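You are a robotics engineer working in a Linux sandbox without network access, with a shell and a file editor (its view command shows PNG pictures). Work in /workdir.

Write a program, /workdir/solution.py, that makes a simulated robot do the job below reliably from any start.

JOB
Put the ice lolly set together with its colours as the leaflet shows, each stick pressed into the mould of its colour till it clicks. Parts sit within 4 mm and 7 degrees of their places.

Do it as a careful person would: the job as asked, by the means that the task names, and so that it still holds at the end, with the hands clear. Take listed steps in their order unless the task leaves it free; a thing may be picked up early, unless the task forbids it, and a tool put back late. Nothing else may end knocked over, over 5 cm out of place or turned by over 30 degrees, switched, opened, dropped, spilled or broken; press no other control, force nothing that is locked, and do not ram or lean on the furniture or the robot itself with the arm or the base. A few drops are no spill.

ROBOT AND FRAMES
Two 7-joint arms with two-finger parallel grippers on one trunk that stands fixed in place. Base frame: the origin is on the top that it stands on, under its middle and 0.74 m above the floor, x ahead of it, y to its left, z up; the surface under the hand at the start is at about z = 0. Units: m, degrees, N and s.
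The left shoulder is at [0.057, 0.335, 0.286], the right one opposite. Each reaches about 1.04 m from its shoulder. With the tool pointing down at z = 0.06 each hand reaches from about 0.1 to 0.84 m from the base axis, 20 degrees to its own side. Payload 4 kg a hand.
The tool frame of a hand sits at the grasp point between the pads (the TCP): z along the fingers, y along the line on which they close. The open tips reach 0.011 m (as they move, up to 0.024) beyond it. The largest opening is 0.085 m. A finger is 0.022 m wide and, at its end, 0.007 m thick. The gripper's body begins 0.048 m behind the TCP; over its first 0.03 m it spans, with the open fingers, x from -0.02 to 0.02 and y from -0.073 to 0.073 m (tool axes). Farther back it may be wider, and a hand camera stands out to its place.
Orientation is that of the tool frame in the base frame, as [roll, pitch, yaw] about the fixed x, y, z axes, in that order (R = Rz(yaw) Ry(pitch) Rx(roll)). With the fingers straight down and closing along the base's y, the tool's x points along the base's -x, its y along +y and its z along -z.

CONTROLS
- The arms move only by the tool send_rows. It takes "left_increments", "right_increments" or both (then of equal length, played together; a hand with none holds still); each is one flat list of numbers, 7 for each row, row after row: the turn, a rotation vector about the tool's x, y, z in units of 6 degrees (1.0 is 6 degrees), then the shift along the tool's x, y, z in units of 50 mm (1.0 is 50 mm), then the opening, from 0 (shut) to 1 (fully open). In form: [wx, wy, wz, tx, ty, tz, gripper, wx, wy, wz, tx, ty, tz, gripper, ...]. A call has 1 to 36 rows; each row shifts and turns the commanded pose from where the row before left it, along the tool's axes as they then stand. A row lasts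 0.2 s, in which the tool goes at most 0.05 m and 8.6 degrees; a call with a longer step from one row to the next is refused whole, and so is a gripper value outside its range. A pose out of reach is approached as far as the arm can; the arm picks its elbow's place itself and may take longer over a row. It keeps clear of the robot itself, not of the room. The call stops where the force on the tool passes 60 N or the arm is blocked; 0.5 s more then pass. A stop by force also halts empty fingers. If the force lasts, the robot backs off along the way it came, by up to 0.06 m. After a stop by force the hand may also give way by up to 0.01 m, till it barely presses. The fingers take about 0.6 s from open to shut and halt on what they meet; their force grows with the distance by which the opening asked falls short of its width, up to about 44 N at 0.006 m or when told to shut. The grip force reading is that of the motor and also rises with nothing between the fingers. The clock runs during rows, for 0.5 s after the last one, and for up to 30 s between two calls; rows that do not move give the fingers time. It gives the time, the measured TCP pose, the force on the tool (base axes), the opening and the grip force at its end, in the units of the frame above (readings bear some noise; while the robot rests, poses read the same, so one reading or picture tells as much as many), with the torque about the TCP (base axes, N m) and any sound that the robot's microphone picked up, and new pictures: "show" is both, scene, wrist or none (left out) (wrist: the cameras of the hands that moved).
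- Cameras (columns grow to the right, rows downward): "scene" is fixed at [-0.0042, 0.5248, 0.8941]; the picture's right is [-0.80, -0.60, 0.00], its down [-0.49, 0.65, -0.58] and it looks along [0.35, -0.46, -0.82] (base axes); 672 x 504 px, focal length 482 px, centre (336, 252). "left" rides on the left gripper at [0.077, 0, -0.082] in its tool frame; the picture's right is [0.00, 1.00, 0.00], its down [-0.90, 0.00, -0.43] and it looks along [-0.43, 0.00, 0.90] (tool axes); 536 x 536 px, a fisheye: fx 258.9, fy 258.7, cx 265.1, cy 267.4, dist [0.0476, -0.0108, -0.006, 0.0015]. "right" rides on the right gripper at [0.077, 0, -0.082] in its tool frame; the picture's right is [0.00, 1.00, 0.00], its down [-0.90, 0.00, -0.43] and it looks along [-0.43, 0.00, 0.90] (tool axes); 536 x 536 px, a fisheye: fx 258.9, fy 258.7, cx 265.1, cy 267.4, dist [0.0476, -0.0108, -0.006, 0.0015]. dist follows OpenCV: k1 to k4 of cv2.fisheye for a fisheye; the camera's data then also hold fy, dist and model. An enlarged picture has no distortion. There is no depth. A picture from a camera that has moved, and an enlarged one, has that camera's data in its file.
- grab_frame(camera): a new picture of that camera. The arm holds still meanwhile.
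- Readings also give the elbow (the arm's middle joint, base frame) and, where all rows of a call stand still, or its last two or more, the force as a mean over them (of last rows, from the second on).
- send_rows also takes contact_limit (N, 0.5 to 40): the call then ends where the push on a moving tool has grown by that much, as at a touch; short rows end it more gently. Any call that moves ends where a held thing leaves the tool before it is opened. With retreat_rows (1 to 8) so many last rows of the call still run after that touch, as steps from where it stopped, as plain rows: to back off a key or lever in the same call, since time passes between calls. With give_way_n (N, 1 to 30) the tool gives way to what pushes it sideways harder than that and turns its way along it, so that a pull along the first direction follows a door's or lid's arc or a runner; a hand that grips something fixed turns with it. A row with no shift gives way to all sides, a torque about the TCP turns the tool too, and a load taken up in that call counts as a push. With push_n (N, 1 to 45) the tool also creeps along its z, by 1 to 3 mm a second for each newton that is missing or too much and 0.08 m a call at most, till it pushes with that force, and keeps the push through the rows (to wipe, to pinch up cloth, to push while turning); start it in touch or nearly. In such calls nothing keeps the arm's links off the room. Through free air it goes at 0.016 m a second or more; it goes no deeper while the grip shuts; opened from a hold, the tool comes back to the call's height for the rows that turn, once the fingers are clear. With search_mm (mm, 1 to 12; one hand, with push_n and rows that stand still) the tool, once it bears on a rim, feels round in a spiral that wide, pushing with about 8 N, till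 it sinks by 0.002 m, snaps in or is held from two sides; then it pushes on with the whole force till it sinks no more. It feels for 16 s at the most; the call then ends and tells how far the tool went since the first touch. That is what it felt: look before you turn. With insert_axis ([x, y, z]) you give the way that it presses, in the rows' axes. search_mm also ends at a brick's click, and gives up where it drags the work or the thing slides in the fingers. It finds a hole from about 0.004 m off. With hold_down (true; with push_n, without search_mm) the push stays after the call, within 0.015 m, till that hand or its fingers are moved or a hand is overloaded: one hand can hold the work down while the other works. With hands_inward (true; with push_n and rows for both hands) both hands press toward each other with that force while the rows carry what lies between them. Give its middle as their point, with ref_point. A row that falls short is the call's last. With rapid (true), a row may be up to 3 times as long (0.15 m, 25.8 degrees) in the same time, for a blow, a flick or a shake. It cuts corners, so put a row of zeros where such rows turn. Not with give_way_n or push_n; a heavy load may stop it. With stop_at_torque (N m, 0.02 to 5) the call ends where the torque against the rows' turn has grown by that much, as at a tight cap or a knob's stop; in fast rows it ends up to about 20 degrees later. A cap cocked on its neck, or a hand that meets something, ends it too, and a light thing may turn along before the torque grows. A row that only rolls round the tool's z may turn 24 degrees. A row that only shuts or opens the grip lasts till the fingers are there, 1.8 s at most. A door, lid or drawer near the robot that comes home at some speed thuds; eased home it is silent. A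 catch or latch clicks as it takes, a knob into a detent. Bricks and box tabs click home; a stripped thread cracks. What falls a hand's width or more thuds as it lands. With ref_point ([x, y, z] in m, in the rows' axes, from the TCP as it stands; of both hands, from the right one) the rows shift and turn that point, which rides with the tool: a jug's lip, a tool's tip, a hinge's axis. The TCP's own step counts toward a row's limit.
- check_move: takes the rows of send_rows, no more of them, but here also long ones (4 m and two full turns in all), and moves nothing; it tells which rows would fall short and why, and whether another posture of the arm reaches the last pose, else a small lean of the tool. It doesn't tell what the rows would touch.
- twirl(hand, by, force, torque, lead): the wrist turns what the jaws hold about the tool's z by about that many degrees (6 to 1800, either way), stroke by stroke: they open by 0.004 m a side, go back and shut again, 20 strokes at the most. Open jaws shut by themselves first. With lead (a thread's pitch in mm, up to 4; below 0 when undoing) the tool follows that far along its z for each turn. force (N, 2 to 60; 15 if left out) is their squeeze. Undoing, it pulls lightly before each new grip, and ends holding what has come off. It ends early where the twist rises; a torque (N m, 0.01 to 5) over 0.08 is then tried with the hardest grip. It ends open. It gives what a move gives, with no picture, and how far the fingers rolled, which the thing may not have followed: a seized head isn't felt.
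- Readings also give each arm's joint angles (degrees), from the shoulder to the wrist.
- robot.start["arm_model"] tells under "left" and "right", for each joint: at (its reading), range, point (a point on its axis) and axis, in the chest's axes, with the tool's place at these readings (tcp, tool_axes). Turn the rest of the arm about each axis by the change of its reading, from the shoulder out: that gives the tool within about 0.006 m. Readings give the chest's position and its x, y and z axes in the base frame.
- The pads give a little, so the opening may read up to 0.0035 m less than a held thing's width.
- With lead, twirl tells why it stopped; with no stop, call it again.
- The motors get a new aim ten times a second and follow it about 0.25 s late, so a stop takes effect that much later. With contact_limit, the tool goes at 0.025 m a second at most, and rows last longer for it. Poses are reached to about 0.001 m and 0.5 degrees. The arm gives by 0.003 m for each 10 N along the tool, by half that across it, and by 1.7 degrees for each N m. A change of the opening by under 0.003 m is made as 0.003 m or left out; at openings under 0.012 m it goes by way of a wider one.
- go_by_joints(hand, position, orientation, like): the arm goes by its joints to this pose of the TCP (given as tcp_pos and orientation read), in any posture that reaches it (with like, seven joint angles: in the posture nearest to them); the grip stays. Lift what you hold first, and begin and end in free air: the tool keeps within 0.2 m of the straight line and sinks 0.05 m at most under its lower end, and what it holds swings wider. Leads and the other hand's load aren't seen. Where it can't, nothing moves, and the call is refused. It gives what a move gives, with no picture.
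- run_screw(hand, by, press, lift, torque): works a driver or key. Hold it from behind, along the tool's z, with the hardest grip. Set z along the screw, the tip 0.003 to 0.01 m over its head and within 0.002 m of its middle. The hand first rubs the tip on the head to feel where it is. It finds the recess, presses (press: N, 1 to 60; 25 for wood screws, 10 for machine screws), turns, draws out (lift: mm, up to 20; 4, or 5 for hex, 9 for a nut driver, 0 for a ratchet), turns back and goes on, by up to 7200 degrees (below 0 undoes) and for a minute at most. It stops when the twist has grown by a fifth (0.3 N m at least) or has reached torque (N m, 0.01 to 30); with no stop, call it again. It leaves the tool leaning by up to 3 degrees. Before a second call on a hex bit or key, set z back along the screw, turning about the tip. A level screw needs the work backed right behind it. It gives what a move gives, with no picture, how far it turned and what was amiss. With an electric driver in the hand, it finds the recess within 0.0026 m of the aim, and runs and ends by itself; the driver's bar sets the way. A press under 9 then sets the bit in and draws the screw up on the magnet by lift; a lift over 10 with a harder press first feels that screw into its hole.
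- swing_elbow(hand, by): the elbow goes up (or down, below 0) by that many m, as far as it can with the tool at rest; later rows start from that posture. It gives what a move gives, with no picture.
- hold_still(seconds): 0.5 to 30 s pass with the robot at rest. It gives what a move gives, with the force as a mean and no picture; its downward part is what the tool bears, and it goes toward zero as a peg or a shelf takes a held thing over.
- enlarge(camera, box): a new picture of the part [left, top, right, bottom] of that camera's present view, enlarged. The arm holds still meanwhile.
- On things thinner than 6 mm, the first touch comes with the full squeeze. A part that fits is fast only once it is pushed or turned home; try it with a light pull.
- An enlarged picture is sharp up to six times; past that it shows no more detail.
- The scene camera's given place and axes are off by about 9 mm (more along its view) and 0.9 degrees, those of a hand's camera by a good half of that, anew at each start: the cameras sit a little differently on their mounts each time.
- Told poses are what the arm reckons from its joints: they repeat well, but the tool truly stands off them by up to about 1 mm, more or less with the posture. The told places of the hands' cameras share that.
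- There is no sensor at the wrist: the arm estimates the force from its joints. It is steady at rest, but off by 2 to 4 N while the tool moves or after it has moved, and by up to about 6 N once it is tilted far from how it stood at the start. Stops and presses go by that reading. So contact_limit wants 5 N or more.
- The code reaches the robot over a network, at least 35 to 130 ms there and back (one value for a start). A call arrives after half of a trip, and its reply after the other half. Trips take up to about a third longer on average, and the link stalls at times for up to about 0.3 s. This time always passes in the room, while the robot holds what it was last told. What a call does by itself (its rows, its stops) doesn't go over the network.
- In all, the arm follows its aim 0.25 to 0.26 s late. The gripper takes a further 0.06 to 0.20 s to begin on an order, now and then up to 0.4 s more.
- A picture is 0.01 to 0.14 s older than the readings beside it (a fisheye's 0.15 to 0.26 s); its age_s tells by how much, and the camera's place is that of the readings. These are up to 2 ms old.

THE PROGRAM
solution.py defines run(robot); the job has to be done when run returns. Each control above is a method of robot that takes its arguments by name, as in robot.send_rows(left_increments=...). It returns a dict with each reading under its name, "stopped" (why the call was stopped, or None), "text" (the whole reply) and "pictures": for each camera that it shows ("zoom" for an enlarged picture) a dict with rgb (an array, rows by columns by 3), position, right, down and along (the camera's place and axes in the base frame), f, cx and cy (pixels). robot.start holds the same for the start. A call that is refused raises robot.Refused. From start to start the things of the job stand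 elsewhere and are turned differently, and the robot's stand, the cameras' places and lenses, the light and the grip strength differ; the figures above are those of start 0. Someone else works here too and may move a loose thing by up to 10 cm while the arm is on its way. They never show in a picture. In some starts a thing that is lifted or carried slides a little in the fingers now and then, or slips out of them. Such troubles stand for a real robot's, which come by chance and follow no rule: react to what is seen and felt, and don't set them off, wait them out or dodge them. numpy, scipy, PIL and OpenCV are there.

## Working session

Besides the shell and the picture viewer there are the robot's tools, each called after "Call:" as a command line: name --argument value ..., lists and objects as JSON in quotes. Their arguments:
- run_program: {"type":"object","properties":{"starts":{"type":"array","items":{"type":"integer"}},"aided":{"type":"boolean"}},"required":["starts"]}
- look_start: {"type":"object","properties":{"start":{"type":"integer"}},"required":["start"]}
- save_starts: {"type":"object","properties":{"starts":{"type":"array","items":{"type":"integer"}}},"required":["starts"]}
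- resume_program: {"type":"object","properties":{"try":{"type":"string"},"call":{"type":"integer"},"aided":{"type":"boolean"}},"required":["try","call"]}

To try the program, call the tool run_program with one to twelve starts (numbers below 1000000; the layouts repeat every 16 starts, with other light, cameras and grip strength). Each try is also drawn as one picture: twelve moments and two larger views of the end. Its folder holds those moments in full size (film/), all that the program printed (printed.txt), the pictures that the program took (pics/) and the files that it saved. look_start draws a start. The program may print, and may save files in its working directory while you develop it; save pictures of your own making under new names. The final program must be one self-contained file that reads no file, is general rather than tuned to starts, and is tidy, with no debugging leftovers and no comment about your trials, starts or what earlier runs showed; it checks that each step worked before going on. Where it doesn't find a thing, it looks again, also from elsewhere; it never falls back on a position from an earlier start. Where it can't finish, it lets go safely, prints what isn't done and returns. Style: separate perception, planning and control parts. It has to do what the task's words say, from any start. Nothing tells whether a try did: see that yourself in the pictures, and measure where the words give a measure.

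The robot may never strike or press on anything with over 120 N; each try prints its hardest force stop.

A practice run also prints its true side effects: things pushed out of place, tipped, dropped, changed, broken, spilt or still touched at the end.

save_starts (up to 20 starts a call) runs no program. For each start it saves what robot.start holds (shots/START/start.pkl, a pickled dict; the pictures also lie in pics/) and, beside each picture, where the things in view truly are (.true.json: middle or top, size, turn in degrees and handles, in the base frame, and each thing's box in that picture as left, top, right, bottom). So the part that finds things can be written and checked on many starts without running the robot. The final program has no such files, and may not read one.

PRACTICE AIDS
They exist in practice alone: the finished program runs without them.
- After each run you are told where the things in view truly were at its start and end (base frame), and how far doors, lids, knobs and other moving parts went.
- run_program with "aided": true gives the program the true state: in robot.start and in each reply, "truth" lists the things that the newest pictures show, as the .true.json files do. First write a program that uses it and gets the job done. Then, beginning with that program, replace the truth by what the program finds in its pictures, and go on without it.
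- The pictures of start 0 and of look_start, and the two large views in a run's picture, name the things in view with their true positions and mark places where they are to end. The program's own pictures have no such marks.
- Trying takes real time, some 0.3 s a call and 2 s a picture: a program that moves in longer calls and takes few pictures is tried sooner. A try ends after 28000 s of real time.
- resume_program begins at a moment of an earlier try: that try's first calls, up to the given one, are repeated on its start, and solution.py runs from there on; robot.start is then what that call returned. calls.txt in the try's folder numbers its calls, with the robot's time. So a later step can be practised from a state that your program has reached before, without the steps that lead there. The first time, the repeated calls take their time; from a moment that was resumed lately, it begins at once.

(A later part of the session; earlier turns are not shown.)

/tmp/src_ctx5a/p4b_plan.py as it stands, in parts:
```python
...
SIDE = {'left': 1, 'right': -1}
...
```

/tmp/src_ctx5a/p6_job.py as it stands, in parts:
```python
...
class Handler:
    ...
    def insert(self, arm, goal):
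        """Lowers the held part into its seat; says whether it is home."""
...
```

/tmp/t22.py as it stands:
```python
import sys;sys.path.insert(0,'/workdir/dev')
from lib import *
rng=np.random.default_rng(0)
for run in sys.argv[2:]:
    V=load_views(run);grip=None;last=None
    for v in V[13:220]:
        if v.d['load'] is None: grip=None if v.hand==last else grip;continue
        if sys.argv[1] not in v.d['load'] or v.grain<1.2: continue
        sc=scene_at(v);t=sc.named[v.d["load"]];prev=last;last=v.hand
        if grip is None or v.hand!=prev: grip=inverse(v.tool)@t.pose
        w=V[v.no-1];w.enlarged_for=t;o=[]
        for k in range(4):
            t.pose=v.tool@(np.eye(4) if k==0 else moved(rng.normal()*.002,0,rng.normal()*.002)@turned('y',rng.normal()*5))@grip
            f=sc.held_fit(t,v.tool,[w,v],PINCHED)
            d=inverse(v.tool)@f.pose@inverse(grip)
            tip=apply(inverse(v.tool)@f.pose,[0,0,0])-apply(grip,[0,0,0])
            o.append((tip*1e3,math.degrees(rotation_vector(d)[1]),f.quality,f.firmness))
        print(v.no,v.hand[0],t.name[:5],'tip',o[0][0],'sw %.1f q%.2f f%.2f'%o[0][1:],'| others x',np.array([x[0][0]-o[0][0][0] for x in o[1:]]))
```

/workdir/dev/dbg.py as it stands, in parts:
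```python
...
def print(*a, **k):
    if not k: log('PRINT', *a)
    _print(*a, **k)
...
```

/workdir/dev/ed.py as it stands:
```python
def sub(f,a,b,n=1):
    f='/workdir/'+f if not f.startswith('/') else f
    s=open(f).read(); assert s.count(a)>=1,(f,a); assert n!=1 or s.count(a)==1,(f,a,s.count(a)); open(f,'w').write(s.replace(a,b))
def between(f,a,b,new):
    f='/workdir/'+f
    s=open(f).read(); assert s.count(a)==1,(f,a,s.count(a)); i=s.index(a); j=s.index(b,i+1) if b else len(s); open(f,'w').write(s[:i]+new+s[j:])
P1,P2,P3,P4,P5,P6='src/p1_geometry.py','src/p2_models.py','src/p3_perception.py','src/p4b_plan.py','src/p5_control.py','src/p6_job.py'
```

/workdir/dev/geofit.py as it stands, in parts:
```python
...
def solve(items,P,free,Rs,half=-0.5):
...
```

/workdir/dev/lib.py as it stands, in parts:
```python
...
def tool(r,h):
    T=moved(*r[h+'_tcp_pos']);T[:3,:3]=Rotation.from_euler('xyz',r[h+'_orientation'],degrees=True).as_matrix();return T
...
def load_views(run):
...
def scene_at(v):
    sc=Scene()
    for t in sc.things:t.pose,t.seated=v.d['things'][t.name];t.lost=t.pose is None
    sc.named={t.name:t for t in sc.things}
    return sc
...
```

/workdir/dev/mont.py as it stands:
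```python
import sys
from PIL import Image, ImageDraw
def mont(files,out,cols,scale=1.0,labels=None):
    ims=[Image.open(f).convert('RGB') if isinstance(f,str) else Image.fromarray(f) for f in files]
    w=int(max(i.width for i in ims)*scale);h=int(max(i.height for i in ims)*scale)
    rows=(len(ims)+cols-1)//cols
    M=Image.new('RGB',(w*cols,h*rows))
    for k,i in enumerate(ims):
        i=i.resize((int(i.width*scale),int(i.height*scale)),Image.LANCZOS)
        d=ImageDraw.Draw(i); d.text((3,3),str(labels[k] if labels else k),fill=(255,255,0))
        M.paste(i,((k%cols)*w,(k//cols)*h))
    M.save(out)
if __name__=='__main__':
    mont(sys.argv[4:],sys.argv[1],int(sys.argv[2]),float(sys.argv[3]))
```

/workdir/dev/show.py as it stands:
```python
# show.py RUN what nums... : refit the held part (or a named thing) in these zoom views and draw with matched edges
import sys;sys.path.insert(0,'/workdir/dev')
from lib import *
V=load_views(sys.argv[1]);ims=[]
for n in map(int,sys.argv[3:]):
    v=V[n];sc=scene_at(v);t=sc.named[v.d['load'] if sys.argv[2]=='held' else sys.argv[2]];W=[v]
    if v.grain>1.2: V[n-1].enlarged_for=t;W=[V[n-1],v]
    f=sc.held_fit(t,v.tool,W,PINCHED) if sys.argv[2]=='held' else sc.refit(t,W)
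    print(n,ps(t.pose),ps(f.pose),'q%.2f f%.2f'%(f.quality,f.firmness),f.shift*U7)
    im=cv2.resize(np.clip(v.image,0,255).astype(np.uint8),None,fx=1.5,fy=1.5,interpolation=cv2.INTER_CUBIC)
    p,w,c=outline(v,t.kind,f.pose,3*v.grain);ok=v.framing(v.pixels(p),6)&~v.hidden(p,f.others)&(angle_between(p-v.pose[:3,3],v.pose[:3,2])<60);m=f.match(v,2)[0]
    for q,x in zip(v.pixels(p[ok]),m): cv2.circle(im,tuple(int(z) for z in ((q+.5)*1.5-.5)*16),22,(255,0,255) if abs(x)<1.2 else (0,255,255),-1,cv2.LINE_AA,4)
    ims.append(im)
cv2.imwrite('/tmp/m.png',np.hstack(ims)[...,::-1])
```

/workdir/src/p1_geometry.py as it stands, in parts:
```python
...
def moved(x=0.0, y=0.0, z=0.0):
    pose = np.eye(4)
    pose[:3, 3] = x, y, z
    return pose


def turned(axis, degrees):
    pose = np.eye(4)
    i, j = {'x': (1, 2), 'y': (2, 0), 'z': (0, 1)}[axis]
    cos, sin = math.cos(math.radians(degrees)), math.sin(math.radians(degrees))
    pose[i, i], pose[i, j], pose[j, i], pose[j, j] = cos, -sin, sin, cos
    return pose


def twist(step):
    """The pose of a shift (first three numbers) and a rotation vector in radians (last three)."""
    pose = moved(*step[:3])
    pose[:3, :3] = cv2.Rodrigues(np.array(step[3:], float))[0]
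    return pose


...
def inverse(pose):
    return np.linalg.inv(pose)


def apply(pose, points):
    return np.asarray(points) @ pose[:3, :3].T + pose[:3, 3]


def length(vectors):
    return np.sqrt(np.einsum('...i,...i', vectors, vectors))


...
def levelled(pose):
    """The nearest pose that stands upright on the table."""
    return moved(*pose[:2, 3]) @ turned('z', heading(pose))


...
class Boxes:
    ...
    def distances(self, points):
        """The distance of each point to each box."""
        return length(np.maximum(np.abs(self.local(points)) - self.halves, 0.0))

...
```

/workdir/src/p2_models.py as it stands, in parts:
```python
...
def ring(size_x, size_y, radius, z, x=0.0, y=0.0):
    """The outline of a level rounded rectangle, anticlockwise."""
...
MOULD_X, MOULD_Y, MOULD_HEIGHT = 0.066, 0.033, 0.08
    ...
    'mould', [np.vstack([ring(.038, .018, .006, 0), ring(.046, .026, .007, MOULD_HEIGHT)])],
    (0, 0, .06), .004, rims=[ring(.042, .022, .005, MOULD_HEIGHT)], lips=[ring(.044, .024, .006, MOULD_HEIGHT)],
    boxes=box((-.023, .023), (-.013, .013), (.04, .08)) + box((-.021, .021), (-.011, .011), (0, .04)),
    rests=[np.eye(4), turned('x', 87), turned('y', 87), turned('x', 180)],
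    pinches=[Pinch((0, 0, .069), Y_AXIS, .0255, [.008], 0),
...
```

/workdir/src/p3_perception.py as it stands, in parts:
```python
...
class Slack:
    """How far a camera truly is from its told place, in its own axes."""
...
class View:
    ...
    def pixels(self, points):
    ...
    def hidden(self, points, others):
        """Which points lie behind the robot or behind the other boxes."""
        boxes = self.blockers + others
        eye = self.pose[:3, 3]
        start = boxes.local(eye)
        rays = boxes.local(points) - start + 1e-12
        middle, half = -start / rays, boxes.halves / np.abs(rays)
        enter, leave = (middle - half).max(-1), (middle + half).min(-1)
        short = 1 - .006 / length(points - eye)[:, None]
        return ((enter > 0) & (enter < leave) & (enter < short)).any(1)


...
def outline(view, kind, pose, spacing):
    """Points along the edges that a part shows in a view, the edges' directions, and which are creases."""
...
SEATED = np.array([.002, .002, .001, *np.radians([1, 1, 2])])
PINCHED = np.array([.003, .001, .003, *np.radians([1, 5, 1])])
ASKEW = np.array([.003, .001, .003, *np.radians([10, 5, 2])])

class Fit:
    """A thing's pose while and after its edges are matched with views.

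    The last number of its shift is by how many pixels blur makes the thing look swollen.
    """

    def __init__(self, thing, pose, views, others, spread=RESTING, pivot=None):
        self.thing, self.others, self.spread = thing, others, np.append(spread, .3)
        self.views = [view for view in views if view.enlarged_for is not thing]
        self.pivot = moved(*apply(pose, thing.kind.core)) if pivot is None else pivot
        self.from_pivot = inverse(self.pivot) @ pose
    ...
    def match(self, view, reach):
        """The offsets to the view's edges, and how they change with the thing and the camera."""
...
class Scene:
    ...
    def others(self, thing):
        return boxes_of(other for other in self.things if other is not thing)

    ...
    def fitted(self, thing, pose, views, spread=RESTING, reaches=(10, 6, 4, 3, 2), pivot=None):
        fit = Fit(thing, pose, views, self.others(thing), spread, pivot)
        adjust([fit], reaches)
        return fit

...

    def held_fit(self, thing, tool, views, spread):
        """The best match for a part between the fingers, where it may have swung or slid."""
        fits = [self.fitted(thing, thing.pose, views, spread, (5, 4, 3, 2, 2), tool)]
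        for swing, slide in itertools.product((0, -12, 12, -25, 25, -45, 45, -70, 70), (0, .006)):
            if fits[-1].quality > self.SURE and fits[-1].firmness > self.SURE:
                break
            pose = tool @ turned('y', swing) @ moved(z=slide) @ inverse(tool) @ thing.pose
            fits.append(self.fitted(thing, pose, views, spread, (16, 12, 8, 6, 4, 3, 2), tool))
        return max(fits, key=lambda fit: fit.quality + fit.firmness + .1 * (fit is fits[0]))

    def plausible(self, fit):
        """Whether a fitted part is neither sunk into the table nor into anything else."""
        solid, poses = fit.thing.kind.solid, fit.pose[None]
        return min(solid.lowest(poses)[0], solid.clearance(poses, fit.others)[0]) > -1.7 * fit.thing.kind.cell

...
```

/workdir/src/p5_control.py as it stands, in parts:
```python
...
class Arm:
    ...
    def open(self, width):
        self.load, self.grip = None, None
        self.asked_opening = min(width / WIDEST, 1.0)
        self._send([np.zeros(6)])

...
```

View /tmp/m.png

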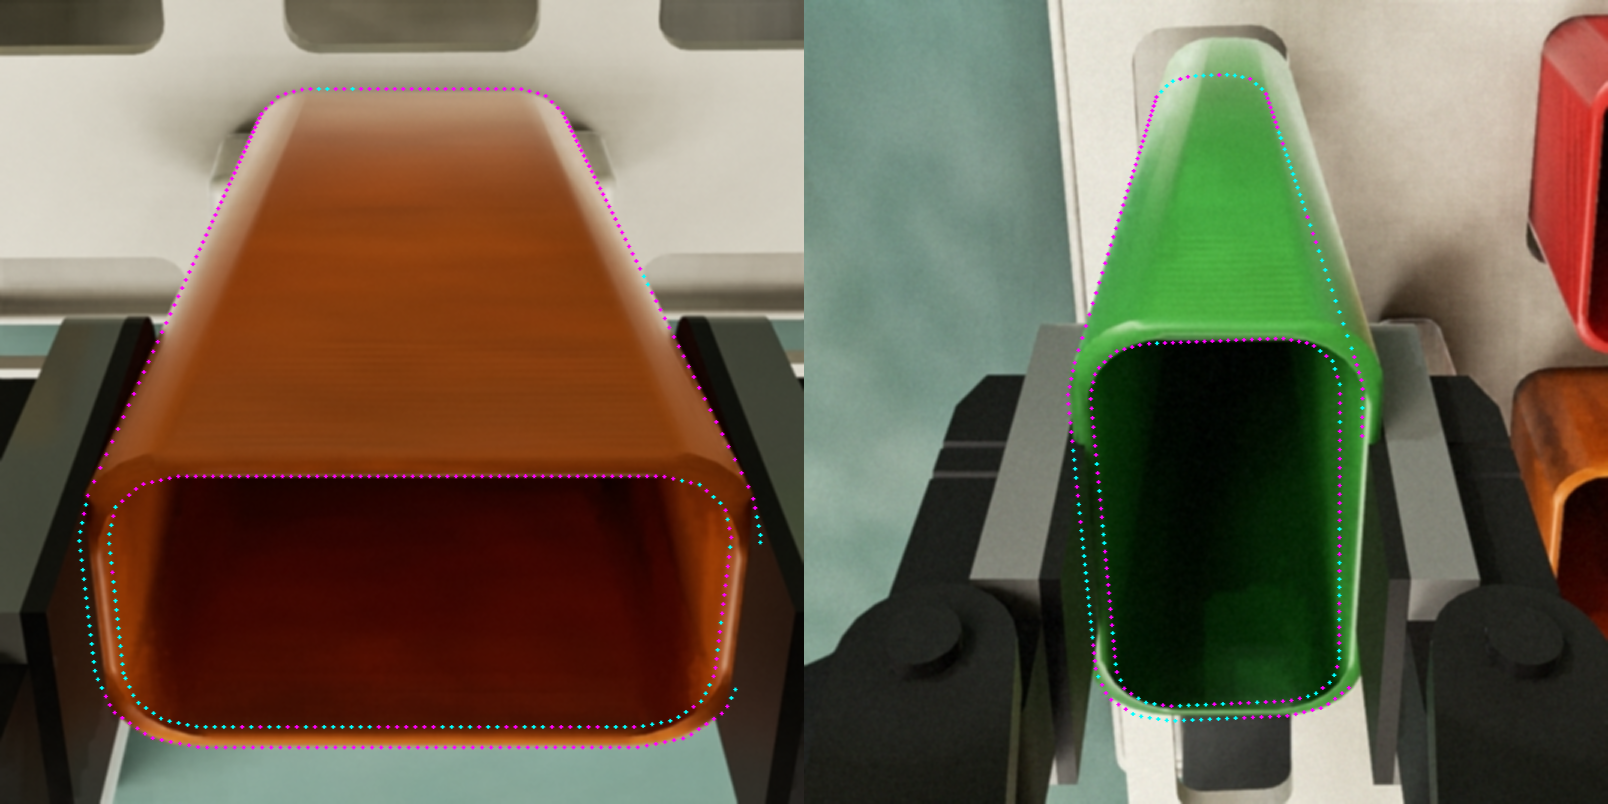

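```bash
cd /workdir; cat > /tmp/e4.py <<'E'
exec(open('/workdir/dev/ed.py').read())
sub(P3,"        return ((enter > 0) & (enter < leave) & (enter < short)).any(1)\n","        return (((enter > 0) & (enter < leave) & (enter < short)).any(1)\n                | (self.blockers.distances(points).min(1) < .0015))\n")
sub(P3,"PINCHED = np.array([.003, .001, .003, *np.radians([1, 5, 1])])","PINCHED = np.array([.003, .001, .003, *np.radians([2, 5, 1])])")
between(P3,"    def held_fit(self","    def plausible",'''    def held_fit(self, thing, tool, views, spread):
        """The best match for a part between the fingers, where it may have swung, rocked or slid."""
        fits = [self.fitted(thing, thing.pose, views, spread, (5, 4, 3, 2, 2), tool)]
        for swing, rock, slide in HOLD_CHANGES:
            if fits[-1].quality > self.SURE and fits[-1].firmness > .75:
                break
            pose = tool @ turned('y', swing) @ turned('x', rock) @ moved(z=slide) @ inverse(tool) @ thing.pose
            fits.append(self.fitted(thing, pose, views, spread, (16, 12, 8, 6, 4, 3, 2), tool))
        return max(fits, key=lambda fit: fit.quality + fit.firmness + .1 * (fit is fits[0]))

''')
sub(P3,"\n\nclass Fit:","""HOLD_CHANGES = [*itertools.product((0, -6, 6), (0, -3, 3), [0]),
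                *itertools.product((0, -14, 14, -25, 25, -45, 45, -70, 70), [0], (-.004, .006))]


class Fit:""")
E
python /tmp/e4.py; export OMP_NUM_THREADS=1; python /tmp/t22.py mould 015_start3 015_start10 | head -32;  python dev/show.py 015_start10 held 127 129
```

```text
81 l orang tip [-0.6  2.4  1.2] sw -0.2 q0.81 f0.74 | others x [0. 0. 0.]
83 l orang tip [-0.2  2.5  1.2] sw -0.0 q0.79 f0.66 | others x [-0.  -0.1 -0. ]
91 l orang tip [-1.5  0.4  0.1] sw -0.5 q0.81 f0.76 | others x [0. 0. 0.]
93 l orang tip [-2.  -0.1 -1.1] sw -0.5 q0.84 f0.76 | others x [ 0. -0. -0.]
101 r red m tip [0.1 0.1 0.7] sw -0.1 q0.68 f0.73 | others x [-0.  0. -0.]
103 r red m tip [ 0.1 -0.   0.9] sw -0.0 q0.67 f0.69 | others x [0.  2.9 0. ]
113 r red m tip [-2.2  0.7  0.7] sw -1.0 q0.64 f0.66 | others x [-0.4 -0.1 -0.4]
115 r red m tip [-3.2  1.1  1.6] sw -1.5 q0.71 f0.70 | others x [-0.   0.2  0.7]
123 r yello tip [-0.1 -0.7 -0.4] sw 0.4 q0.71 f0.74 | others x [0.6 1.  0.5]
125 r yello tip [ 0.4 -0.6 -0.8] sw 0.5 q0.70 f0.65 | others x [ 0.6 -0.   0.6]
133 l blue  tip [-0.8  1.6  0.2] sw -0.2 q0.81 f0.70 | others x [-0. -0.  0.]
135 l blue  tip [-0.8  1.4  0.8] sw -0.2 q0.79 f0.67 | others x [-0.  0.  0.]
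137 l blue  tip [12.3  1.4 -2.3] sw 9.5 q0.77 f0.66 | others x [-1.  -0.9  0.1]
143 l blue  tip [11.   2.5 -1.5] sw 9.0 q0.78 f0.68 | others x [-0.1 -0.  -0.2]
145 l blue  tip [11.6  2.5 -1.7] sw 9.2 q0.81 f0.78 | others x [-0.  0.  0.]
75 l orang tip [ 0.8  1.  -4.7] sw -1.0 q0.77 f0.79 | others x [-0.  0.  0.]
77 l orang tip [ 0.8  0.6 -4.8] sw -1.1 q0.77 f0.76 | others x [0.  0.1 0.1]
85 l red m tip [-1.  -0.1  0.8] sw -0.3 q0.65 f0.75 | others x [-0.  -0.  -0.1]
87 l red m tip [-0.7 -0.   1.4] sw -0.1 q0.68 f0.76 | others x [0. 0. 0.]
95 r yello tip [-0.5 -0.1  0.6] sw -0.2 q0.72 f0.79 | others x [0.9 0.5 1.2]
97 r yello tip [-0.6 -0.1  0.5] sw -0.2 q0.74 f0.75 | others x [0.6 0.  0. ]
105 l blue  tip [-2.3  1.9  1.1] sw -0.8 q0.67 f0.65 | others x [-0.1 -0.4 -0.1]
107 l blue  tip [-2.   0.7  1.3] sw -0.6 q0.71 f0.74 | others x [0.1 0.1 0.1]
121 l green tip [-0.3 -0.7 -0.4] sw -0.6 q0.72 f0.68 | others x [ 0.1 -1.3 -1.1]
127 r green tip [ 0.2 -0.5 -1.7] sw -0.2 q0.65 f0.72 | others x [0.3 1.5 0.3]
129 r green tip [ 0.5 -0.3 -1.8] sw 0.0 q0.61 f0.68 | others x [0.5 0.6 0.5]
131 r green tip [ 0.4 -0.2 -0.9] sw 0.6 q0.59 f0.71 | others x [-6.6 -6.5  1.1]
133 r green tip [ 0.5  0.7 -1.1] sw 0.8 q0.63 f0.74 | others x [ 0.1 -7.1  0.2]
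135 r green tip [ 0.3 -0.3 -1. ] sw 0.7 q0.60 f0.70 | others x [ 1.5 -0.1  0.5]
137 r green tip [ 0.3 -0.2 -2. ] sw -0.5 q0.67 f0.82 | others x [0.8 0.6 0.7]
139 r green tip [ 1.1  0.3 -1.2] sw 1.1 q0.63 f0.79 | others x [-8.6  0.1  0. ]
141 r green tip [ 1.8  0.4 -1.2] sw 1.3 q0.60 f0.67 | others x [-0.5 -7.9  0.8]
127 (207.5 247.5 125.2|0.1 -0.1 82.0) (207.1 247.9 126.9|0.7 0.2 79.3) q0.65 f0.72 [ 0.6  0.4 -1.7  0.6 -0.2  2.7 -0.1]
129 (209.1 248.7 68.9|-0.1 0.0 81.7) (212.7 256.2 73.6|-1.3 -3.1 81.2) q0.59 f0.73 [ 3.3  0.7 -4.6  1.9 -2.9  0.3 -0. ]
```

View /tmp/m.png

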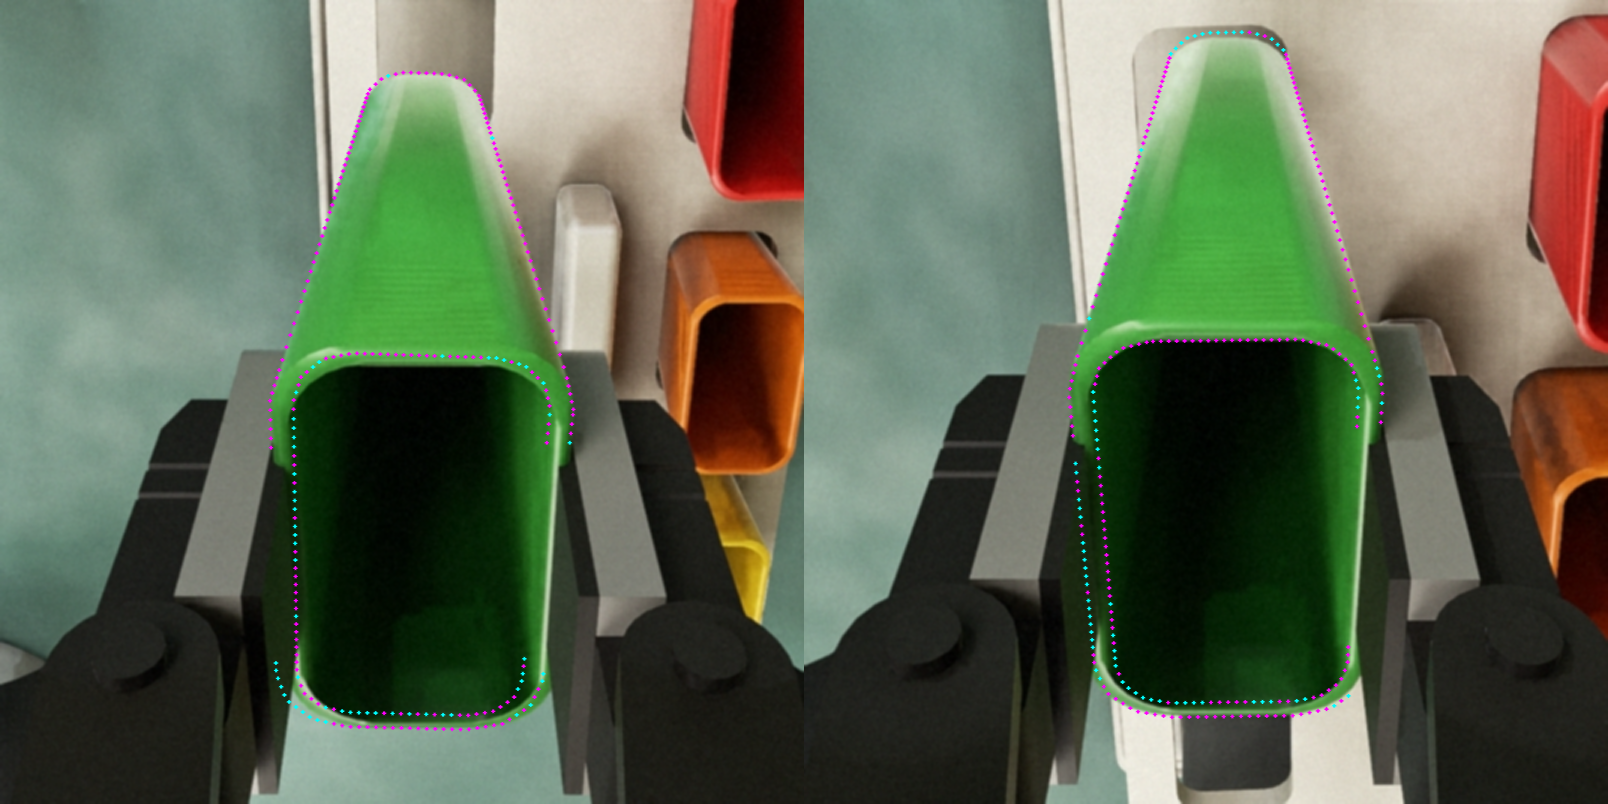

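```bash
cd /workdir; cat > /tmp/e5.py <<'E'
exec(open('/workdir/dev/ed.py').read())
sub(P2,"lips=[ring(.044, .024, .006, MOULD_HEIGHT)],\n","lips=[ring(.044, .024, .006, MOULD_HEIGHT)],\n    creases=[ring(.0457, .0257, .007, MOULD_HEIGHT - .0002)],\n")
E
python /tmp/e5.py; export OMP_NUM_THREADS=1; python /tmp/t22.py mould 015_start3 015_start10 | head -29 | cut -c1-90
cat > /tmp/t23.py <<'E'
import sys;sys.path.insert(0,'/workdir/dev')
from lib import *
def cal(V,sc,sig):
    S=V[1:13];st={h:Slack(*sig) for h in ('left','right')}
    for v in V[1:]: v.told0=getattr(v,'told0',v.told);v.told=v.told0;v.sway.shift=np.zeros(6)
    fits=[Fit(t,levelled(t.pose),S,sc.others(t)) for t in sc.landmarks[-3:]]
    slacks=[*{v.mount for v in S},*(v.sway for v in S),*st.values()]
    for s in st.values(): s.spread[2:5]=sig[2:] if len(sig)>2 else 1e-6
    free=[*fits,*slacks];spread=np.concatenate([i.spread for i in free])
    for reach in (6,4,3,3,2,2,2):
        offsets,rows=[],[]
        for fit in fits:
            for view in fit.views:
                m,bt,bc=fit.match(view,reach)
                # camera-frame leverage -> world twist about the shoulder
                R=view.pose[:3,:3];F=bc[:,:3]@R.T;M=bc[:,3:]@R.T+np.cross(view.pose[:3,3]-[.06,SIDE[view.hand]*.33,.28],F)
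                parts={fit:bt,view.mount:bc,view.sway:bc,st[view.hand]:np.hstack([F,M])}
                offsets.append(m);rows.append(np.hstack([parts.get(i,np.zeros((len(bt),len(i.shift)))) for i in free]))
        offsets,rows=np.concatenate(offsets),np.vstack(rows)*spread;ok=~np.isnan(offsets);offsets,rows=offsets[ok],rows[ok]
        so=np.concatenate([i.shift for i in free])/spread;step=np.zeros(len(spread));noise=max(1,reach/2)
        for scale in (1.5,1,.7,.5,.5):
            w=rows.T/(noise**2+((offsets-rows@step)/scale)**2);step=np.linalg.solve(w@rows+np.eye(len(step)),w@offsets-so)
        for i,s in zip(free,np.split((so+step)*spread,np.cumsum([len(i.shift) for i in free]))): i.shift=s
        for v in V[1:]:
            sh=moved(.06,SIDE[v.hand]*.33,.28);v.told=sh@twist(st[v.hand].shift)@inverse(sh)@v.told0
    return st,np.sqrt(np.mean([(v.sway.shift*U)**2 for v in S],0))
for run in sys.argv[1:]:
    V=load_views(run);print(run)
    for sig in ((1e-6,1e-4),(.002,1e-4),(.002,.15)):
        sc=scene_at(V[13]);st,sw=cal(V,sc,sig);o=''
        for h in st:
            m=next(v.mount for v in V[1:] if v.hand==h)
            # where the camera sees the middle between the pads
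            ys=[]
            for v in V[13:120]:
                if v.hand==h and v.d['load'] and v.grain>1.2 and len(ys)<4 and 'stick' not in v.d['load']:
                    s2=scene_at(v);t=s2.named[v.d['load']];tool=v.told@inverse(v.told0)@v.tool;t.pose=v.told@inverse(v.told0)@t.pose
                    f=s2.fitted(t,t.pose,[v],PINCHED*[1,3,1,1,1,1],(8,5,4,3,2,2),tool)
                    if f.quality>.6: ys.append(apply(inverse(tool)@f.pose,t.kind.pinches[0].point)[1]*1e3)
            o+=' %s st%s m%s y%s'%(h[0],(st[h].shift*U)[[0,1,5]],(m.shift*U)[:3],np.round(np.median(ys),1) if ys else '-')
        print('  ',o,'sway',sw[:3])
E
python /tmp/t23.py 015_start0 015_start3 015_start10 014_start2
```

```text
81 l orang tip [-0.6  2.4  1.2] sw -0.1 q0.79 f0.77 | others x [ 0. -0. -0.]
83 l orang tip [-0.2  2.5  1.4] sw 0.1 q0.77 f0.65 | others x [-0.1 -0.1 -0. ]
91 l orang tip [-1.6  0.3  0.3] sw -0.4 q0.76 f0.68 | others x [0.1 0.1 0.1]
93 l orang tip [-2.  -0.1 -0.9] sw -0.3 q0.81 f0.73 | others x [-0.1 -0.1  0. ]
101 r red m tip [0.1 0.1 0.8] sw -0.0 q0.67 f0.67 | others x [ 0. -0.  0.]
103 r red m tip [ 0.1 -0.   0.8] sw -0.1 q0.64 f0.68 | others x [ 0. -0.  0.]
113 r red m tip [-1.6  0.7  0.5] sw -0.6 q0.61 f0.65 | others x [-0.7 -0.7 -0.5]
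115 r red m tip [-3.1  1.1  1.6] sw -1.5 q0.72 f0.71 | others x [-0.  -0.   0.1]
123 r yello tip [ 0.4 -0.7 -0.7] sw 0.6 q0.74 f0.77 | others x [ 0.1 -0.   0.1]
125 r yello tip [-0.3 -0.5 -0.6] sw 0.1 q0.67 f0.66 | others x [ 1.   0.7 -0.5]
133 l blue  tip [-1.   1.4  0.6] sw -0.1 q0.79 f0.61 | others x [0.1 0.1 0.1]
135 l blue  tip [-0.8  1.3  1. ] sw -0.1 q0.79 f0.63 | others x [0.  0.1 0. ]
137 l blue  tip [12.5  1.4 -2.4] sw 9.7 q0.80 f0.69 | others x [-1.1 -0.   0.1]
143 l blue  tip [11.1  2.6 -1.6] sw 9.2 q0.80 f0.70 | others x [ 0.4 -0.  -0.2]
145 l blue  tip [11.7  2.5 -1.6] sw 9.3 q0.81 f0.73 | others x [-0. -0. -0.]
75 l orang tip [ 0.7  1.  -4.6] sw -1.0 q0.63 f0.62 | others x [-0.  -0.8  0.1]
77 l orang tip [ 0.8  0.7 -4.7] sw -1.1 q0.61 f0.60 | others x [-0.   0.1 -0. ]
85 l red m tip [-0.9 -0.1  0.8] sw -0.2 q0.60 f0.71 | others x [0.1 0.  0.1]
87 l red m tip [-0.6 -0.   1.4] sw -0.1 q0.66 f0.73 | others x [-0.  -0.  -0.1]
95 r yello tip [-0.1 -0.1  0.4] sw 0.0 q0.70 f0.69 | others x [0.1 0.1 0.3]
97 r yello tip [-0.9 -0.2  0.6] sw -0.4 q0.72 f0.70 | others x [-0.  -0.1  0. ]
105 l blue  tip [-2.4  2.   1.1] sw -0.8 q0.60 f0.63 | others x [ 0.  -0.4  0. ]
107 l blue  tip [1.  1.3 0.8] sw 2.7 q0.70 f0.71 | others x [ 0. -0. -3.]
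121 l green tip [-0.3 -0.7 -0.4] sw -0.6 q0.63 f0.64 | others x [-1.3 -0.3 -1.3]
127 r green tip [ 0.5  0.  -1.1] sw 0.8 q0.65 f0.78 | others x [0.3 1.7 0.2]
129 r green tip [ 0.5 -0.3 -1.9] sw -0.1 q0.58 f0.64 | others x [-2.   0.8  1.9]
131 r green tip [ 0.5 -0.2 -1.4] sw -0.0 q0.63 f0.68 | others x [-6.3  1.   2.2]
133 r green tip [ 1.6  0.8 -1.7] sw 1.3 q0.59 f0.72 | others x [ 0.  -8.  -0.6]
135 r green tip [ 0.5  0.3 -1.1] sw 0.9 q0.61 f0.73 | others x [ 0.4 -7.2 -7.4]
015_start0
    l st[-0. -0. -0.] m[ 1.5 -0.7  0.2] y- r st[0. 0. 0.] m[-1.1 -4.2 -5.7] y-0.4 sway [0.4 0.4 0.4]
    l st[-0.4 -0.9 -0. ] m[ 1.3 -0.6  0.2] y- r st[ 0.4  0.9 -0. ] m[-1.1 -4.2 -5.6] y-0.3 sway [0.2 0.2 0.4]
    l st[-0.4 -0.9 -0. ] m[ 1.2 -0.6  0.2] y- r st[ 0.4  0.9 -0. ] m[-1.  -4.2 -5.6] y-0.3 sway [0.2 0.2 0.4]
015_start3
    l st[-0. -0. -0.] m[ 0.2 -0.5 -9.4] y1.6 r st[0. 0. 0.] m[ 2.2  5.6 -1.9] y0.2 sway [0.6 0.6 0.5]
    l st[-0.8 -1.1 -0. ] m[-0.2 -0.2 -9.4] y1.5 r st[0.8 1.1 0. ] m[ 2.3  5.5 -1.9] y0.4 sway [0.2 0.4 0.4]
    l st[-0.6 -0.7 -0.1] m[-0.2 -0.2 -9.4] y1.6 r st[0.6 0.7 0.1] m[ 2.2  5.6 -1.8] y0.3 sway [0.2 0.3 0.4]
015_start10
    l st[-0.  0.  0.] m[-1.3  6.1  9.2] y0.6 r st[ 0. -0. -0.] m[2.2 1.5 4.5] y2.0 sway [0.5 0.4 0.5]
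    l st[-0.1  0.7 -0. ] m[-1.2  6.1  9.2] y1.0 r st[ 0.1 -0.7  0. ] m[2.1 1.5 4.5] y1.8 sway [0.4 0.3 0.4]
    l st[-0.1  0.9 -0. ] m[-1.2  6.2  9.2] y1.1 r st[ 0.1 -0.9  0. ] m[2.1 1.5 4.5] y1.8 sway [0.4 0.3 0.4]
014_start2
    l st[ 0. -0.  0.] m[-0.   2.9 -9.8] y- r st[-0.  0.  0.] m[-0.2 -1.2  1.2] y1.3 sway [0.6 0.3 0.4]
    l st[ 1.  -0.6 -0. ] m[-0.1  2.8 -9.9] y- r st[-1.   0.6  0. ] m[-0.2 -1.2  1.3] y1.1 sway [0.2 0.2 0.4]
    l st[ 0.9 -0.5  0. ] m[-0.1  2.8 -9.9] y- r st[-0.9  0.5  0.1] m[-0.2 -1.2  1.3] y1.1 sway [0.2 0.2 0.4]
```

```bash
cd /workdir; for r in 0 3 10; do echo "== $r"; awk '/PLAN.*rack/{exit} /insert \(/{a=$0;n=0} /contact_limit.: 8/{n++} /inserted/{print (n?"hook":"straight"), $0, "|", a}' runs/015_start$r/log.txt | cut -c1-150; done
```

```text
== 0
straight   131   inserted True [-0.1 -0.5  0.1] |   127   insert (351.2 234.2 21.0|0.0 0.0 75.0) goal (350.8 233.5 5.0|0.0 0.0 75.0)
hook   175   inserted True [-2.2 -2.2  0.2] |   156   insert (348.9 233.2 21.2|-0.1 -0.1 -104.7) goal (350.0 233.3 5.0|0.0 0.0 -104.9)
straight   208   inserted True [ 0.4 -0.2  0.6] |   205   insert (291.3 13.3 21.4|0.1 0.0 75.1) goal (291.7 13.5 5.0|0.0 0.0 75.3)
hook   246   inserted False [-1.  -4.7  1.8] |   233   insert (291.9 13.2 20.6|-0.2 -0.3 -104.9) goal (292.1 13.4 5.0|0.0 0.0 -104.6)
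straight   261   inserted True [-0.5  0.5  0.4] |   258   insert (290.1 8.0 21.4|0.1 0.2 -105.1) goal (290.3 7.8 5.0|0.0 0.0 -104.8)
hook   302   inserted False [ 0.9 -3.1  9.8] |   287   insert (290.9 7.2 20.5|0.2 -0.4 -104.7) goal (290.9 8.1 5.0|0.0 0.0 -104.8)
straight   316   inserted True [-0.3  0.8  0.7] |   313   insert (292.5 6.6 21.9|0.3 -0.2 -105.1) goal (291.2 6.6 5.0|0.0 0.0 -104.9)
hook   352   inserted False [-1.3 -6.1  2.3] |   338   insert (290.4 7.1 21.2|-0.2 -0.2 -104.8) goal (291.0 6.8 5.0|0.0 0.0 -104.8)
straight   368   inserted True [ 0.  -0.3  0.7] |   364   insert (289.5 0.6 21.2|-0.1 0.1 -105.1) goal (290.2 0.9 5.0|0.0 0.0 -105.0)
hook   409   inserted True [ 0.8 -3.   0.3] |   390   insert (288.9 1.9 20.8|-0.0 -0.2 -105.1) goal (289.5 1.6 5.0|0.0 0.0 -105.0)
straight   431   inserted False [ 0.2  0.2 15.5] |   429   insert (290.5 -1.3 21.2|-0.0 -0.1 -104.8) goal (290.4 -1.4 5.0|0.0 0.0 -105.0)
hook   449   inserted False [-0.6 -0.7 14.1] |   442   insert (290.7 -0.9 20.0|0.1 0.1 -105.2) goal (290.5 -0.9 5.0|0.0 0.0 -105.1)
== 3
straight   128   inserted True [0.1 0.4 0.2] |   125   insert (308.4 202.7 21.6|-0.1 -0.3 95.1) goal (307.9 202.2 5.0|0.0 0.0 95.2)
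hook   166   inserted True [-1.3  2.8 -0.1] |   148   insert (307.4 201.1 20.5|0.2 -0.4 -84.8) goal (307.5 202.1 5.0|0.0 0.0 -84.8)
straight   193   inserted True [ 0.1 -0.1  0.4] |   189   insert (306.5 205.4 20.7|-0.2 0.1 -84.9) goal (306.6 205.0 5.0|0.0 0.0 -84.8)
straight   228   inserted True [-0.1 -0.2  0.1] |   224   insert (326.5 -18.1 21.9|0.1 -0.2 95.5) goal (327.6 -18.3 5.0|0.0 0.0 95.6)
hook   260   inserted False [ 2.  -5.5  8.4] |   250   insert (327.0 -19.3 20.5|-0.2 -0.3 -84.8) goal (327.3 -18.6 5.0|0.0 0.0 -84.5)
straight   277   inserted True [-0.1 -0.2 -0.1] |   273   insert (328.9 -23.8 20.9|0.3 -0.3 -84.6) goal (328.9 -23.5 5.0|0.0 0.0 -84.5)
== 10
straight   125   inserted True [-1.   0.8  0.3] |   122   insert (245.5 289.2 21.1|-0.2 -0.4 81.5) goal (246.0 289.5 5.0|0.0 0.0 81.8)
straight   167   inserted True [-0.1  0.6 -0.3] |   163   insert (213.7 70.6 21.0|0.2 -0.2 81.9) goal (214.0 70.6 5.0|0.0 0.0 81.6)
hook   204   inserted True [ 1.2 -2.8 -0.1] |   188   insert (213.8 71.7 21.3|-0.0 -0.0 -98.3) goal (214.1 71.7 5.0|0.0 0.0 -98.3)
```

```bash
cd /workdir; awk '$1>=409' runs/015_start0/log.txt | grep -v "limit.: 8" | cut -c1-160 | head -24
```

```text
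  409    #361 send r {'contact_limit': 6.0} [289.9  -0.9  54.9] F [ 0.9 -0.5  0.5] w16.0 row 3 : 
  409   inserted True [ 0.8 -3.   0.3]
  411    refit base v94 q0.83 f0.82 n430 (318.7 106.7 0.3|0.1 -0.0 -104.8) shift [ 0.3 -3.   0.3 -0.  -0.1  0.2 -0.2] 
  411    seated second end v94 q0.84 f0.85 n300 (285.5 -0.0 9.9|-4.2 0.8 -104.2) shift [-2.6  0.6  4.8  1.9  3.9  0.6 -0.2] 
  411 PRINT Trying again: the second end does not sit in its place.
  411 PLAN #365 second end ('0.8', 'right p0 lean4 pen0', None, 'right p0 lean0 pen0') 0.2s
  414    refit second end v96 q0.86 f0.89 n297 (285.4 0.2 10.1|-5.4 0.8 -104.5) shift [ 0.5  0.1  0.1  0.3  1.2 -0.3 -0.2] 
  416    refit second end v98 q0.81 f0.85 n624 (285.3 0.4 10.9|-5.5 1.2 -104.4) shift [-0.   0.   0.8  0.4  0.   0.1 -0.1] 
  419    #376 send r {'contact_limit': 6.0} [289.6  -1.5  57. ] F [-0.6  0.9  1.9] w37.5 
  422 PLAN #378 second end ('0.5', None, None, 'right p0 lean1 pen0') 0.1s
  424    held second end v100 q0.71 f0.67 n325 (291.0 -3.3 122.5|1.7 -1.4 -104.6) shift [-0.3 -0.3  2.1  1.2 -1.9 -0.2 -0.5] 
  424    refit base v100 q0.90 f0.90 n291 (319.1 106.7 0.1|0.0 -0.0 -104.8) shift [ 0.4 -0.   0.1 -0.  -0.  -0.   0.1] 
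  427    held second end v102 q0.73 f0.76 n357 (289.0 -1.9 28.7|-1.8 -1.0 -104.2) shift [ 0.1  0.2  0.5  0.9  1.7 -0.4 -0.2] 
  427    refit base v102 q0.91 f0.93 n288 (319.4 106.8 -0.1|0.1 -0.0 -105.0) shift [ 0.3  0.1 -0.1 -0.  -0.1 -0.1  0. ] 
  429   insert (290.5 -1.3 21.2|-0.0 -0.1 -104.8) goal (290.4 -1.4 5.0|0.0 0.0 -105.0)
  431    #388 send r {'contact_limit': 6.0} [290.5  -1.1  69.3] F [-1.   0.6 -0.1] w16.0 row 4 : 
  431   inserted False [ 0.2  0.2 15.5]
  433 PRINT Trying again: the second end did not go home.
  433 PLAN #389 second end ('0.4', None, None, 'right p0 lean3 pen0') 0.1s
  433    held second end v104 q0.71 f0.71 n333 (290.2 -2.0 124.7|-0.1 0.6 -105.0) shift [ 0.4 -0.2 -0.1 -0.4  0.3  0.1 -0.3] 
  433    refit base v104 q0.91 f0.92 n315 (319.4 107.5 -0.0|0.0 -0.0 -104.9) shift [ 0.   0.7 -0.  -0.  -0.   0.1  0.1] 
  438    held second end v106 q0.73 f0.69 n330 (288.7 -0.4 30.1|-1.3 -0.1 -104.6) shift [ 1.  -0.4 -1.2  0.2  1.5 -0.3 -0.2] 
  438    refit base v106 q0.92 f0.96 n330 (319.6 107.3 0.0|0.1 -0.1 -105.1) shift [ 0.2 -0.2  0.  -0.1 -0.1 -0.2 -0.1] 
  442   insert (290.7 -0.9 20.0|0.1 0.1 -105.2) goal (290.5 -0.9 5.0|0.0 0.0 -105.1)
```

```bash
cd /workdir; export OMP_NUM_THREADS=1; sed -i 's/moved(rng.normal()\*.002,0,rng.normal()\*.002)@turned(.y.,rng.normal()\*5)/moved(rng.normal()*.003,0,rng.normal()*.004)@turned("y",rng.normal()*5)/' /tmp/t22.py; time python /tmp/t22.py end 015_start0 | cut -c1-90 | sed -n '1,4p;9,12p;27,40p'
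```

```text
18 r first tip [ 0.5 -0.2  0.6] sw 1.3 q0.86 f0.86 | others x [-0.   0.1 -0.3]
20 r first tip [ 0.8 -0.4  0.6] sw 1.5 q0.83 f0.85 | others x [ 0.  -0.1 -0. ]
28 r first tip [-3.3  1.   3.2] sw -2.5 q0.86 f0.89 | others x [-0.1  0.   0. ]
30 r first tip [-3.4  0.7  3.2] sw -2.3 q0.83 f0.78 | others x [ 0.  -0.1  6. ]
52 r secon tip [-0.4 -1.3  0.4] sw -0.7 q0.85 f0.86 | others x [-0.   4.7 -0.5]
54 r secon tip [-0.5 -1.9  1.1] sw -0.6 q0.85 f0.88 | others x [-0.  -0.1  7.5]
62 r secon tip [-1.8 -0.7  1.9] sw -1.0 q0.84 f0.88 | others x [-0.4 -0.   0.2]
64 r secon tip [-1.7 -0.5  1.5] sw -1.0 q0.86 f0.90 | others x [-0.   0.   3.9]
real	0m27.235s
user	0m26.086s
sys	0m0.434s
```

```bash
cd /workdir; cat > /tmp/e6.py <<'E'
exec(open('/workdir/dev/ed.py').read())
between(P3,"    def held_fit(self","    def plausible",'''    def held_fit(self, thing, tool, views, spread):
        """The best match for a part between the fingers, where it may have swung, rocked or slid."""
        unchanged = best = self.fitted(thing, thing.pose, views, spread, (5, 4, 3, 2, 2), tool)
        for changes in (SMALL_SLIPS, LARGE_SLIPS):
            poses = [tool @ turned('y', swing) @ turned('x', rock) @ moved(z=slide) @ inverse(tool) @ thing.pose
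                     for swing, rock, slide in changes]
            best = max([best, *(self.fitted(thing, pose, views, spread, (14, 10, 7, 5, 4, 3, 2), tool) for pose in poses)],
                       key=lambda fit: fit.quality + fit.firmness + .1 * (fit is unchanged))
            if best.quality > self.GOOD and best.firmness > self.GOOD:
                break
        return best

''')
between(P3,"HOLD_CHANGES =","\n\nclass Fit:","""# How a held part may have moved: its swing between the pads, its rocking on them, and its slide.
SMALL_SLIPS = [*itertools.product((0, -7, 7), [0], (0, -.005, .005, .01)), (0, -3, 0), (0, 3, 0)]
LARGE_SLIPS = [*itertools.product((-15, 15, -25, 25, -45, 45, -70, 70), [0], (-.004, .006))]
""")
E
python /tmp/e6.py;  export OMP_NUM_THREADS=1; sed -i 's/V\[13:220\]/V[13:int(__import__("os").environ.get("N",220))]/' /tmp/t22.py; (python /tmp/t22.py end 015_start0 015_start3 | cut -c1-90 | awk 'NR%2==0' > /tmp/o1 & N=136 python /tmp/t22.py mould 015_start3 015_start10 | cut -c1-90 > /tmp/o2; wait); cat /tmp/o1 /tmp/o2
```

```text
20 r first tip [ 0.8 -0.4  0.6] sw 1.5 q0.83 f0.85 | others x [-0.  -0.1  0. ]
30 r first tip [-4.   0.6  3.8] sw -3.9 q0.85 f0.94 | others x [0.3 0.3 0. ]
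40 r secon tip [ 0.9 -1.3  0.1] sw 1.5 q0.83 f0.83 | others x [-0.   6.7 -0.1]
50 r secon tip [-0.9 -1.1  0.9] sw -0.7 q0.85 f0.88 | others x [-0.   6.1 -0.1]
54 r secon tip [-0.5 -1.9  1.1] sw -0.6 q0.85 f0.89 | others x [-0.  -0.   7.5]
64 r secon tip [-1.7 -0.5  1.5] sw -1.0 q0.86 f0.90 | others x [-0.1  0.  -0.1]
68 r secon tip [-1.6 -0.3  1.7] sw -1.0 q0.84 f0.86 | others x [-0.  -0.4 -0. ]
78 r secon tip [-2.1 -0.3  1.2] sw -2.6 q0.87 f0.96 | others x [6.9 0.4 0. ]
82 r secon tip [-1.9 -0.7  1.7] sw -2.6 q0.85 f0.91 | others x [-0.   0.   0.4]
92 r secon tip [-2.3 -1.   2.6] sw -2.0 q0.82 f0.84 | others x [-0.4 -0.4  6.3]
102 r secon tip [-6.2 -0.9  5.5] sw -5.7 q0.87 f0.96 | others x [0.  0.1 9.9]
106 r secon tip [-5.9 -0.5  5.9] sw -5.6 q0.85 f0.91 | others x [ 0.3 -0.   4. ]
20 r first tip [-0.2  0.   0.6] sw -0.5 q0.87 f0.96 | others x [-0.  -0.  -0.1]
30 r first tip [-1.9  0.1  3.1] sw -1.0 q0.77 f0.75 | others x [-0.3 -3.8 -3.8]
40 r first tip [-0.2 -0.5  2.9] sw 0.3 q0.76 f0.71 | others x [-4.6 -4.6 -4.6]
50 r secon tip [-1.1  0.3 -0.3] sw -0.7 q0.86 f0.95 | others x [5.9 0.2 0. ]
60 r secon tip [-4.6  0.5  5.1] sw -3.8 q0.88 f0.97 | others x [  0.    3.7 -10. ]
64 r secon tip [-4.6  0.1  5.3] sw -3.7 q0.87 f0.96 | others x [-0.  -0.1  0. ]
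```

```bash
cd /workdir; cat > /tmp/t24.py <<'E'
import sys;sys.path.insert(0,'/workdir/dev')
from lib import *
V=load_views(sys.argv[1]);ims=[]
for n in map(int,sys.argv[2:]):
    v=V[n];sc=scene_at(v);t=sc.named[v.d['load']];W=[v];tool=v.tool
    best=sc.held_fit(t,tool,W,PINCHED);out={}
    for x,z,sw in itertools.product((-.004,0,.004),(-.006,0,.006),(-7,0,7)):
        p=tool@moved(x,0,z)@turned('y',sw)@inverse(tool)@best.pose
        for reaches in ((5,4,3,2,2),(14,10,7,5,4,3,2)):
            f=sc.fitted(t,p,W,PINCHED,reaches,tool);d=(inverse(tool)@f.pose)[:3,3]-(inverse(tool)@best.pose)[:3,3];k=tuple(np.rint(d[[0,2]]*500).astype(int))
            if k not in out or f.quality+f.firmness>out[k].quality+out[k].firmness: out[k]=f;f.d=d*1e3
    top=sorted(out.values(),key=lambda f:-f.quality-f.firmness)[:4]
    print(n,*['%s q%.2f f%.2f m%.2f'%(f.d,f.quality,f.firmness,np.mean(np.exp(-np.nan_to_num(f.misses,nan=9)**2/2/.4**2))) for f in top],sep=' | ')
    im=cv2.resize(np.clip(v.image,0,255).astype(np.uint8),None,fx=1.5,fy=1.5,interpolation=cv2.INTER_CUBIC)
    for f,c in zip((top[0],next(f for f in top if length(f.d-top[0].d)>3)),((255,0,255),(0,255,255))):
        p,w,_=outline(v,t.kind,f.pose,4*v.grain);p=p[~v.hidden(p,f.others)]
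        for q in v.pixels(p): cv2.circle(im,tuple(int(z) for z in ((q+.5)*1.5-.5)*16),18,c,-1,cv2.LINE_AA,4)
    ims.append(im[:,200:600])
cv2.imwrite('/tmp/m.png',np.hstack(ims)[...,::-1])
E
export OMP_NUM_THREADS=1; python /tmp/t24.py 015_start0 40 54 78; cat /tmp/o2 | head -3; N=100 python /tmp/t22.py mould 015_start3 2>&1 | tail -3
```

```text
40 | [ 0.  -0.  -0.1] q0.85 f0.92 m0.67 | [ 2.4 -0.6 -1.4] q0.79 f0.81 m0.47 | [ 5.7 -0.8  4.4] q0.80 f0.79 m0.48 | [ 2.2 -0.3 -7.1] q0.75 f0.79 m0.52
54 | [ 0. -0.  0.] q0.86 f0.89 m0.69 | [-0.5  0.   1.8] q0.83 f0.78 m0.70 | [ 8.3 -1.4 -5.1] q0.77 f0.82 m0.56 | [ 6.5 -2.4  3.7] q0.75 f0.81 m0.46
78 | [ 0. -0. -0.] q0.88 f0.98 m0.63 | [ 5.2 -1.7  1.1] q0.80 f0.81 m0.50 | [ 5.6 -1.6  1. ] q0.78 f0.80 m0.42 | [ 3.3 -1.2  0. ] q0.77 f0.75 m0.50
83 l orang tip [-0.2  2.4  1.4] sw 0.1 q0.76 f0.66 | others x [-0.1 -1.9 -0.1]
91 l orang tip [-1.5  0.4  0.1] sw -0.4 q0.79 f0.75 | others x [ 0. -0. -0.]
93 l orang tip [-1.9 -0.1 -1. ] sw -0.3 q0.81 f0.72 | others x [-0.1 -0.2 -0.1]
```

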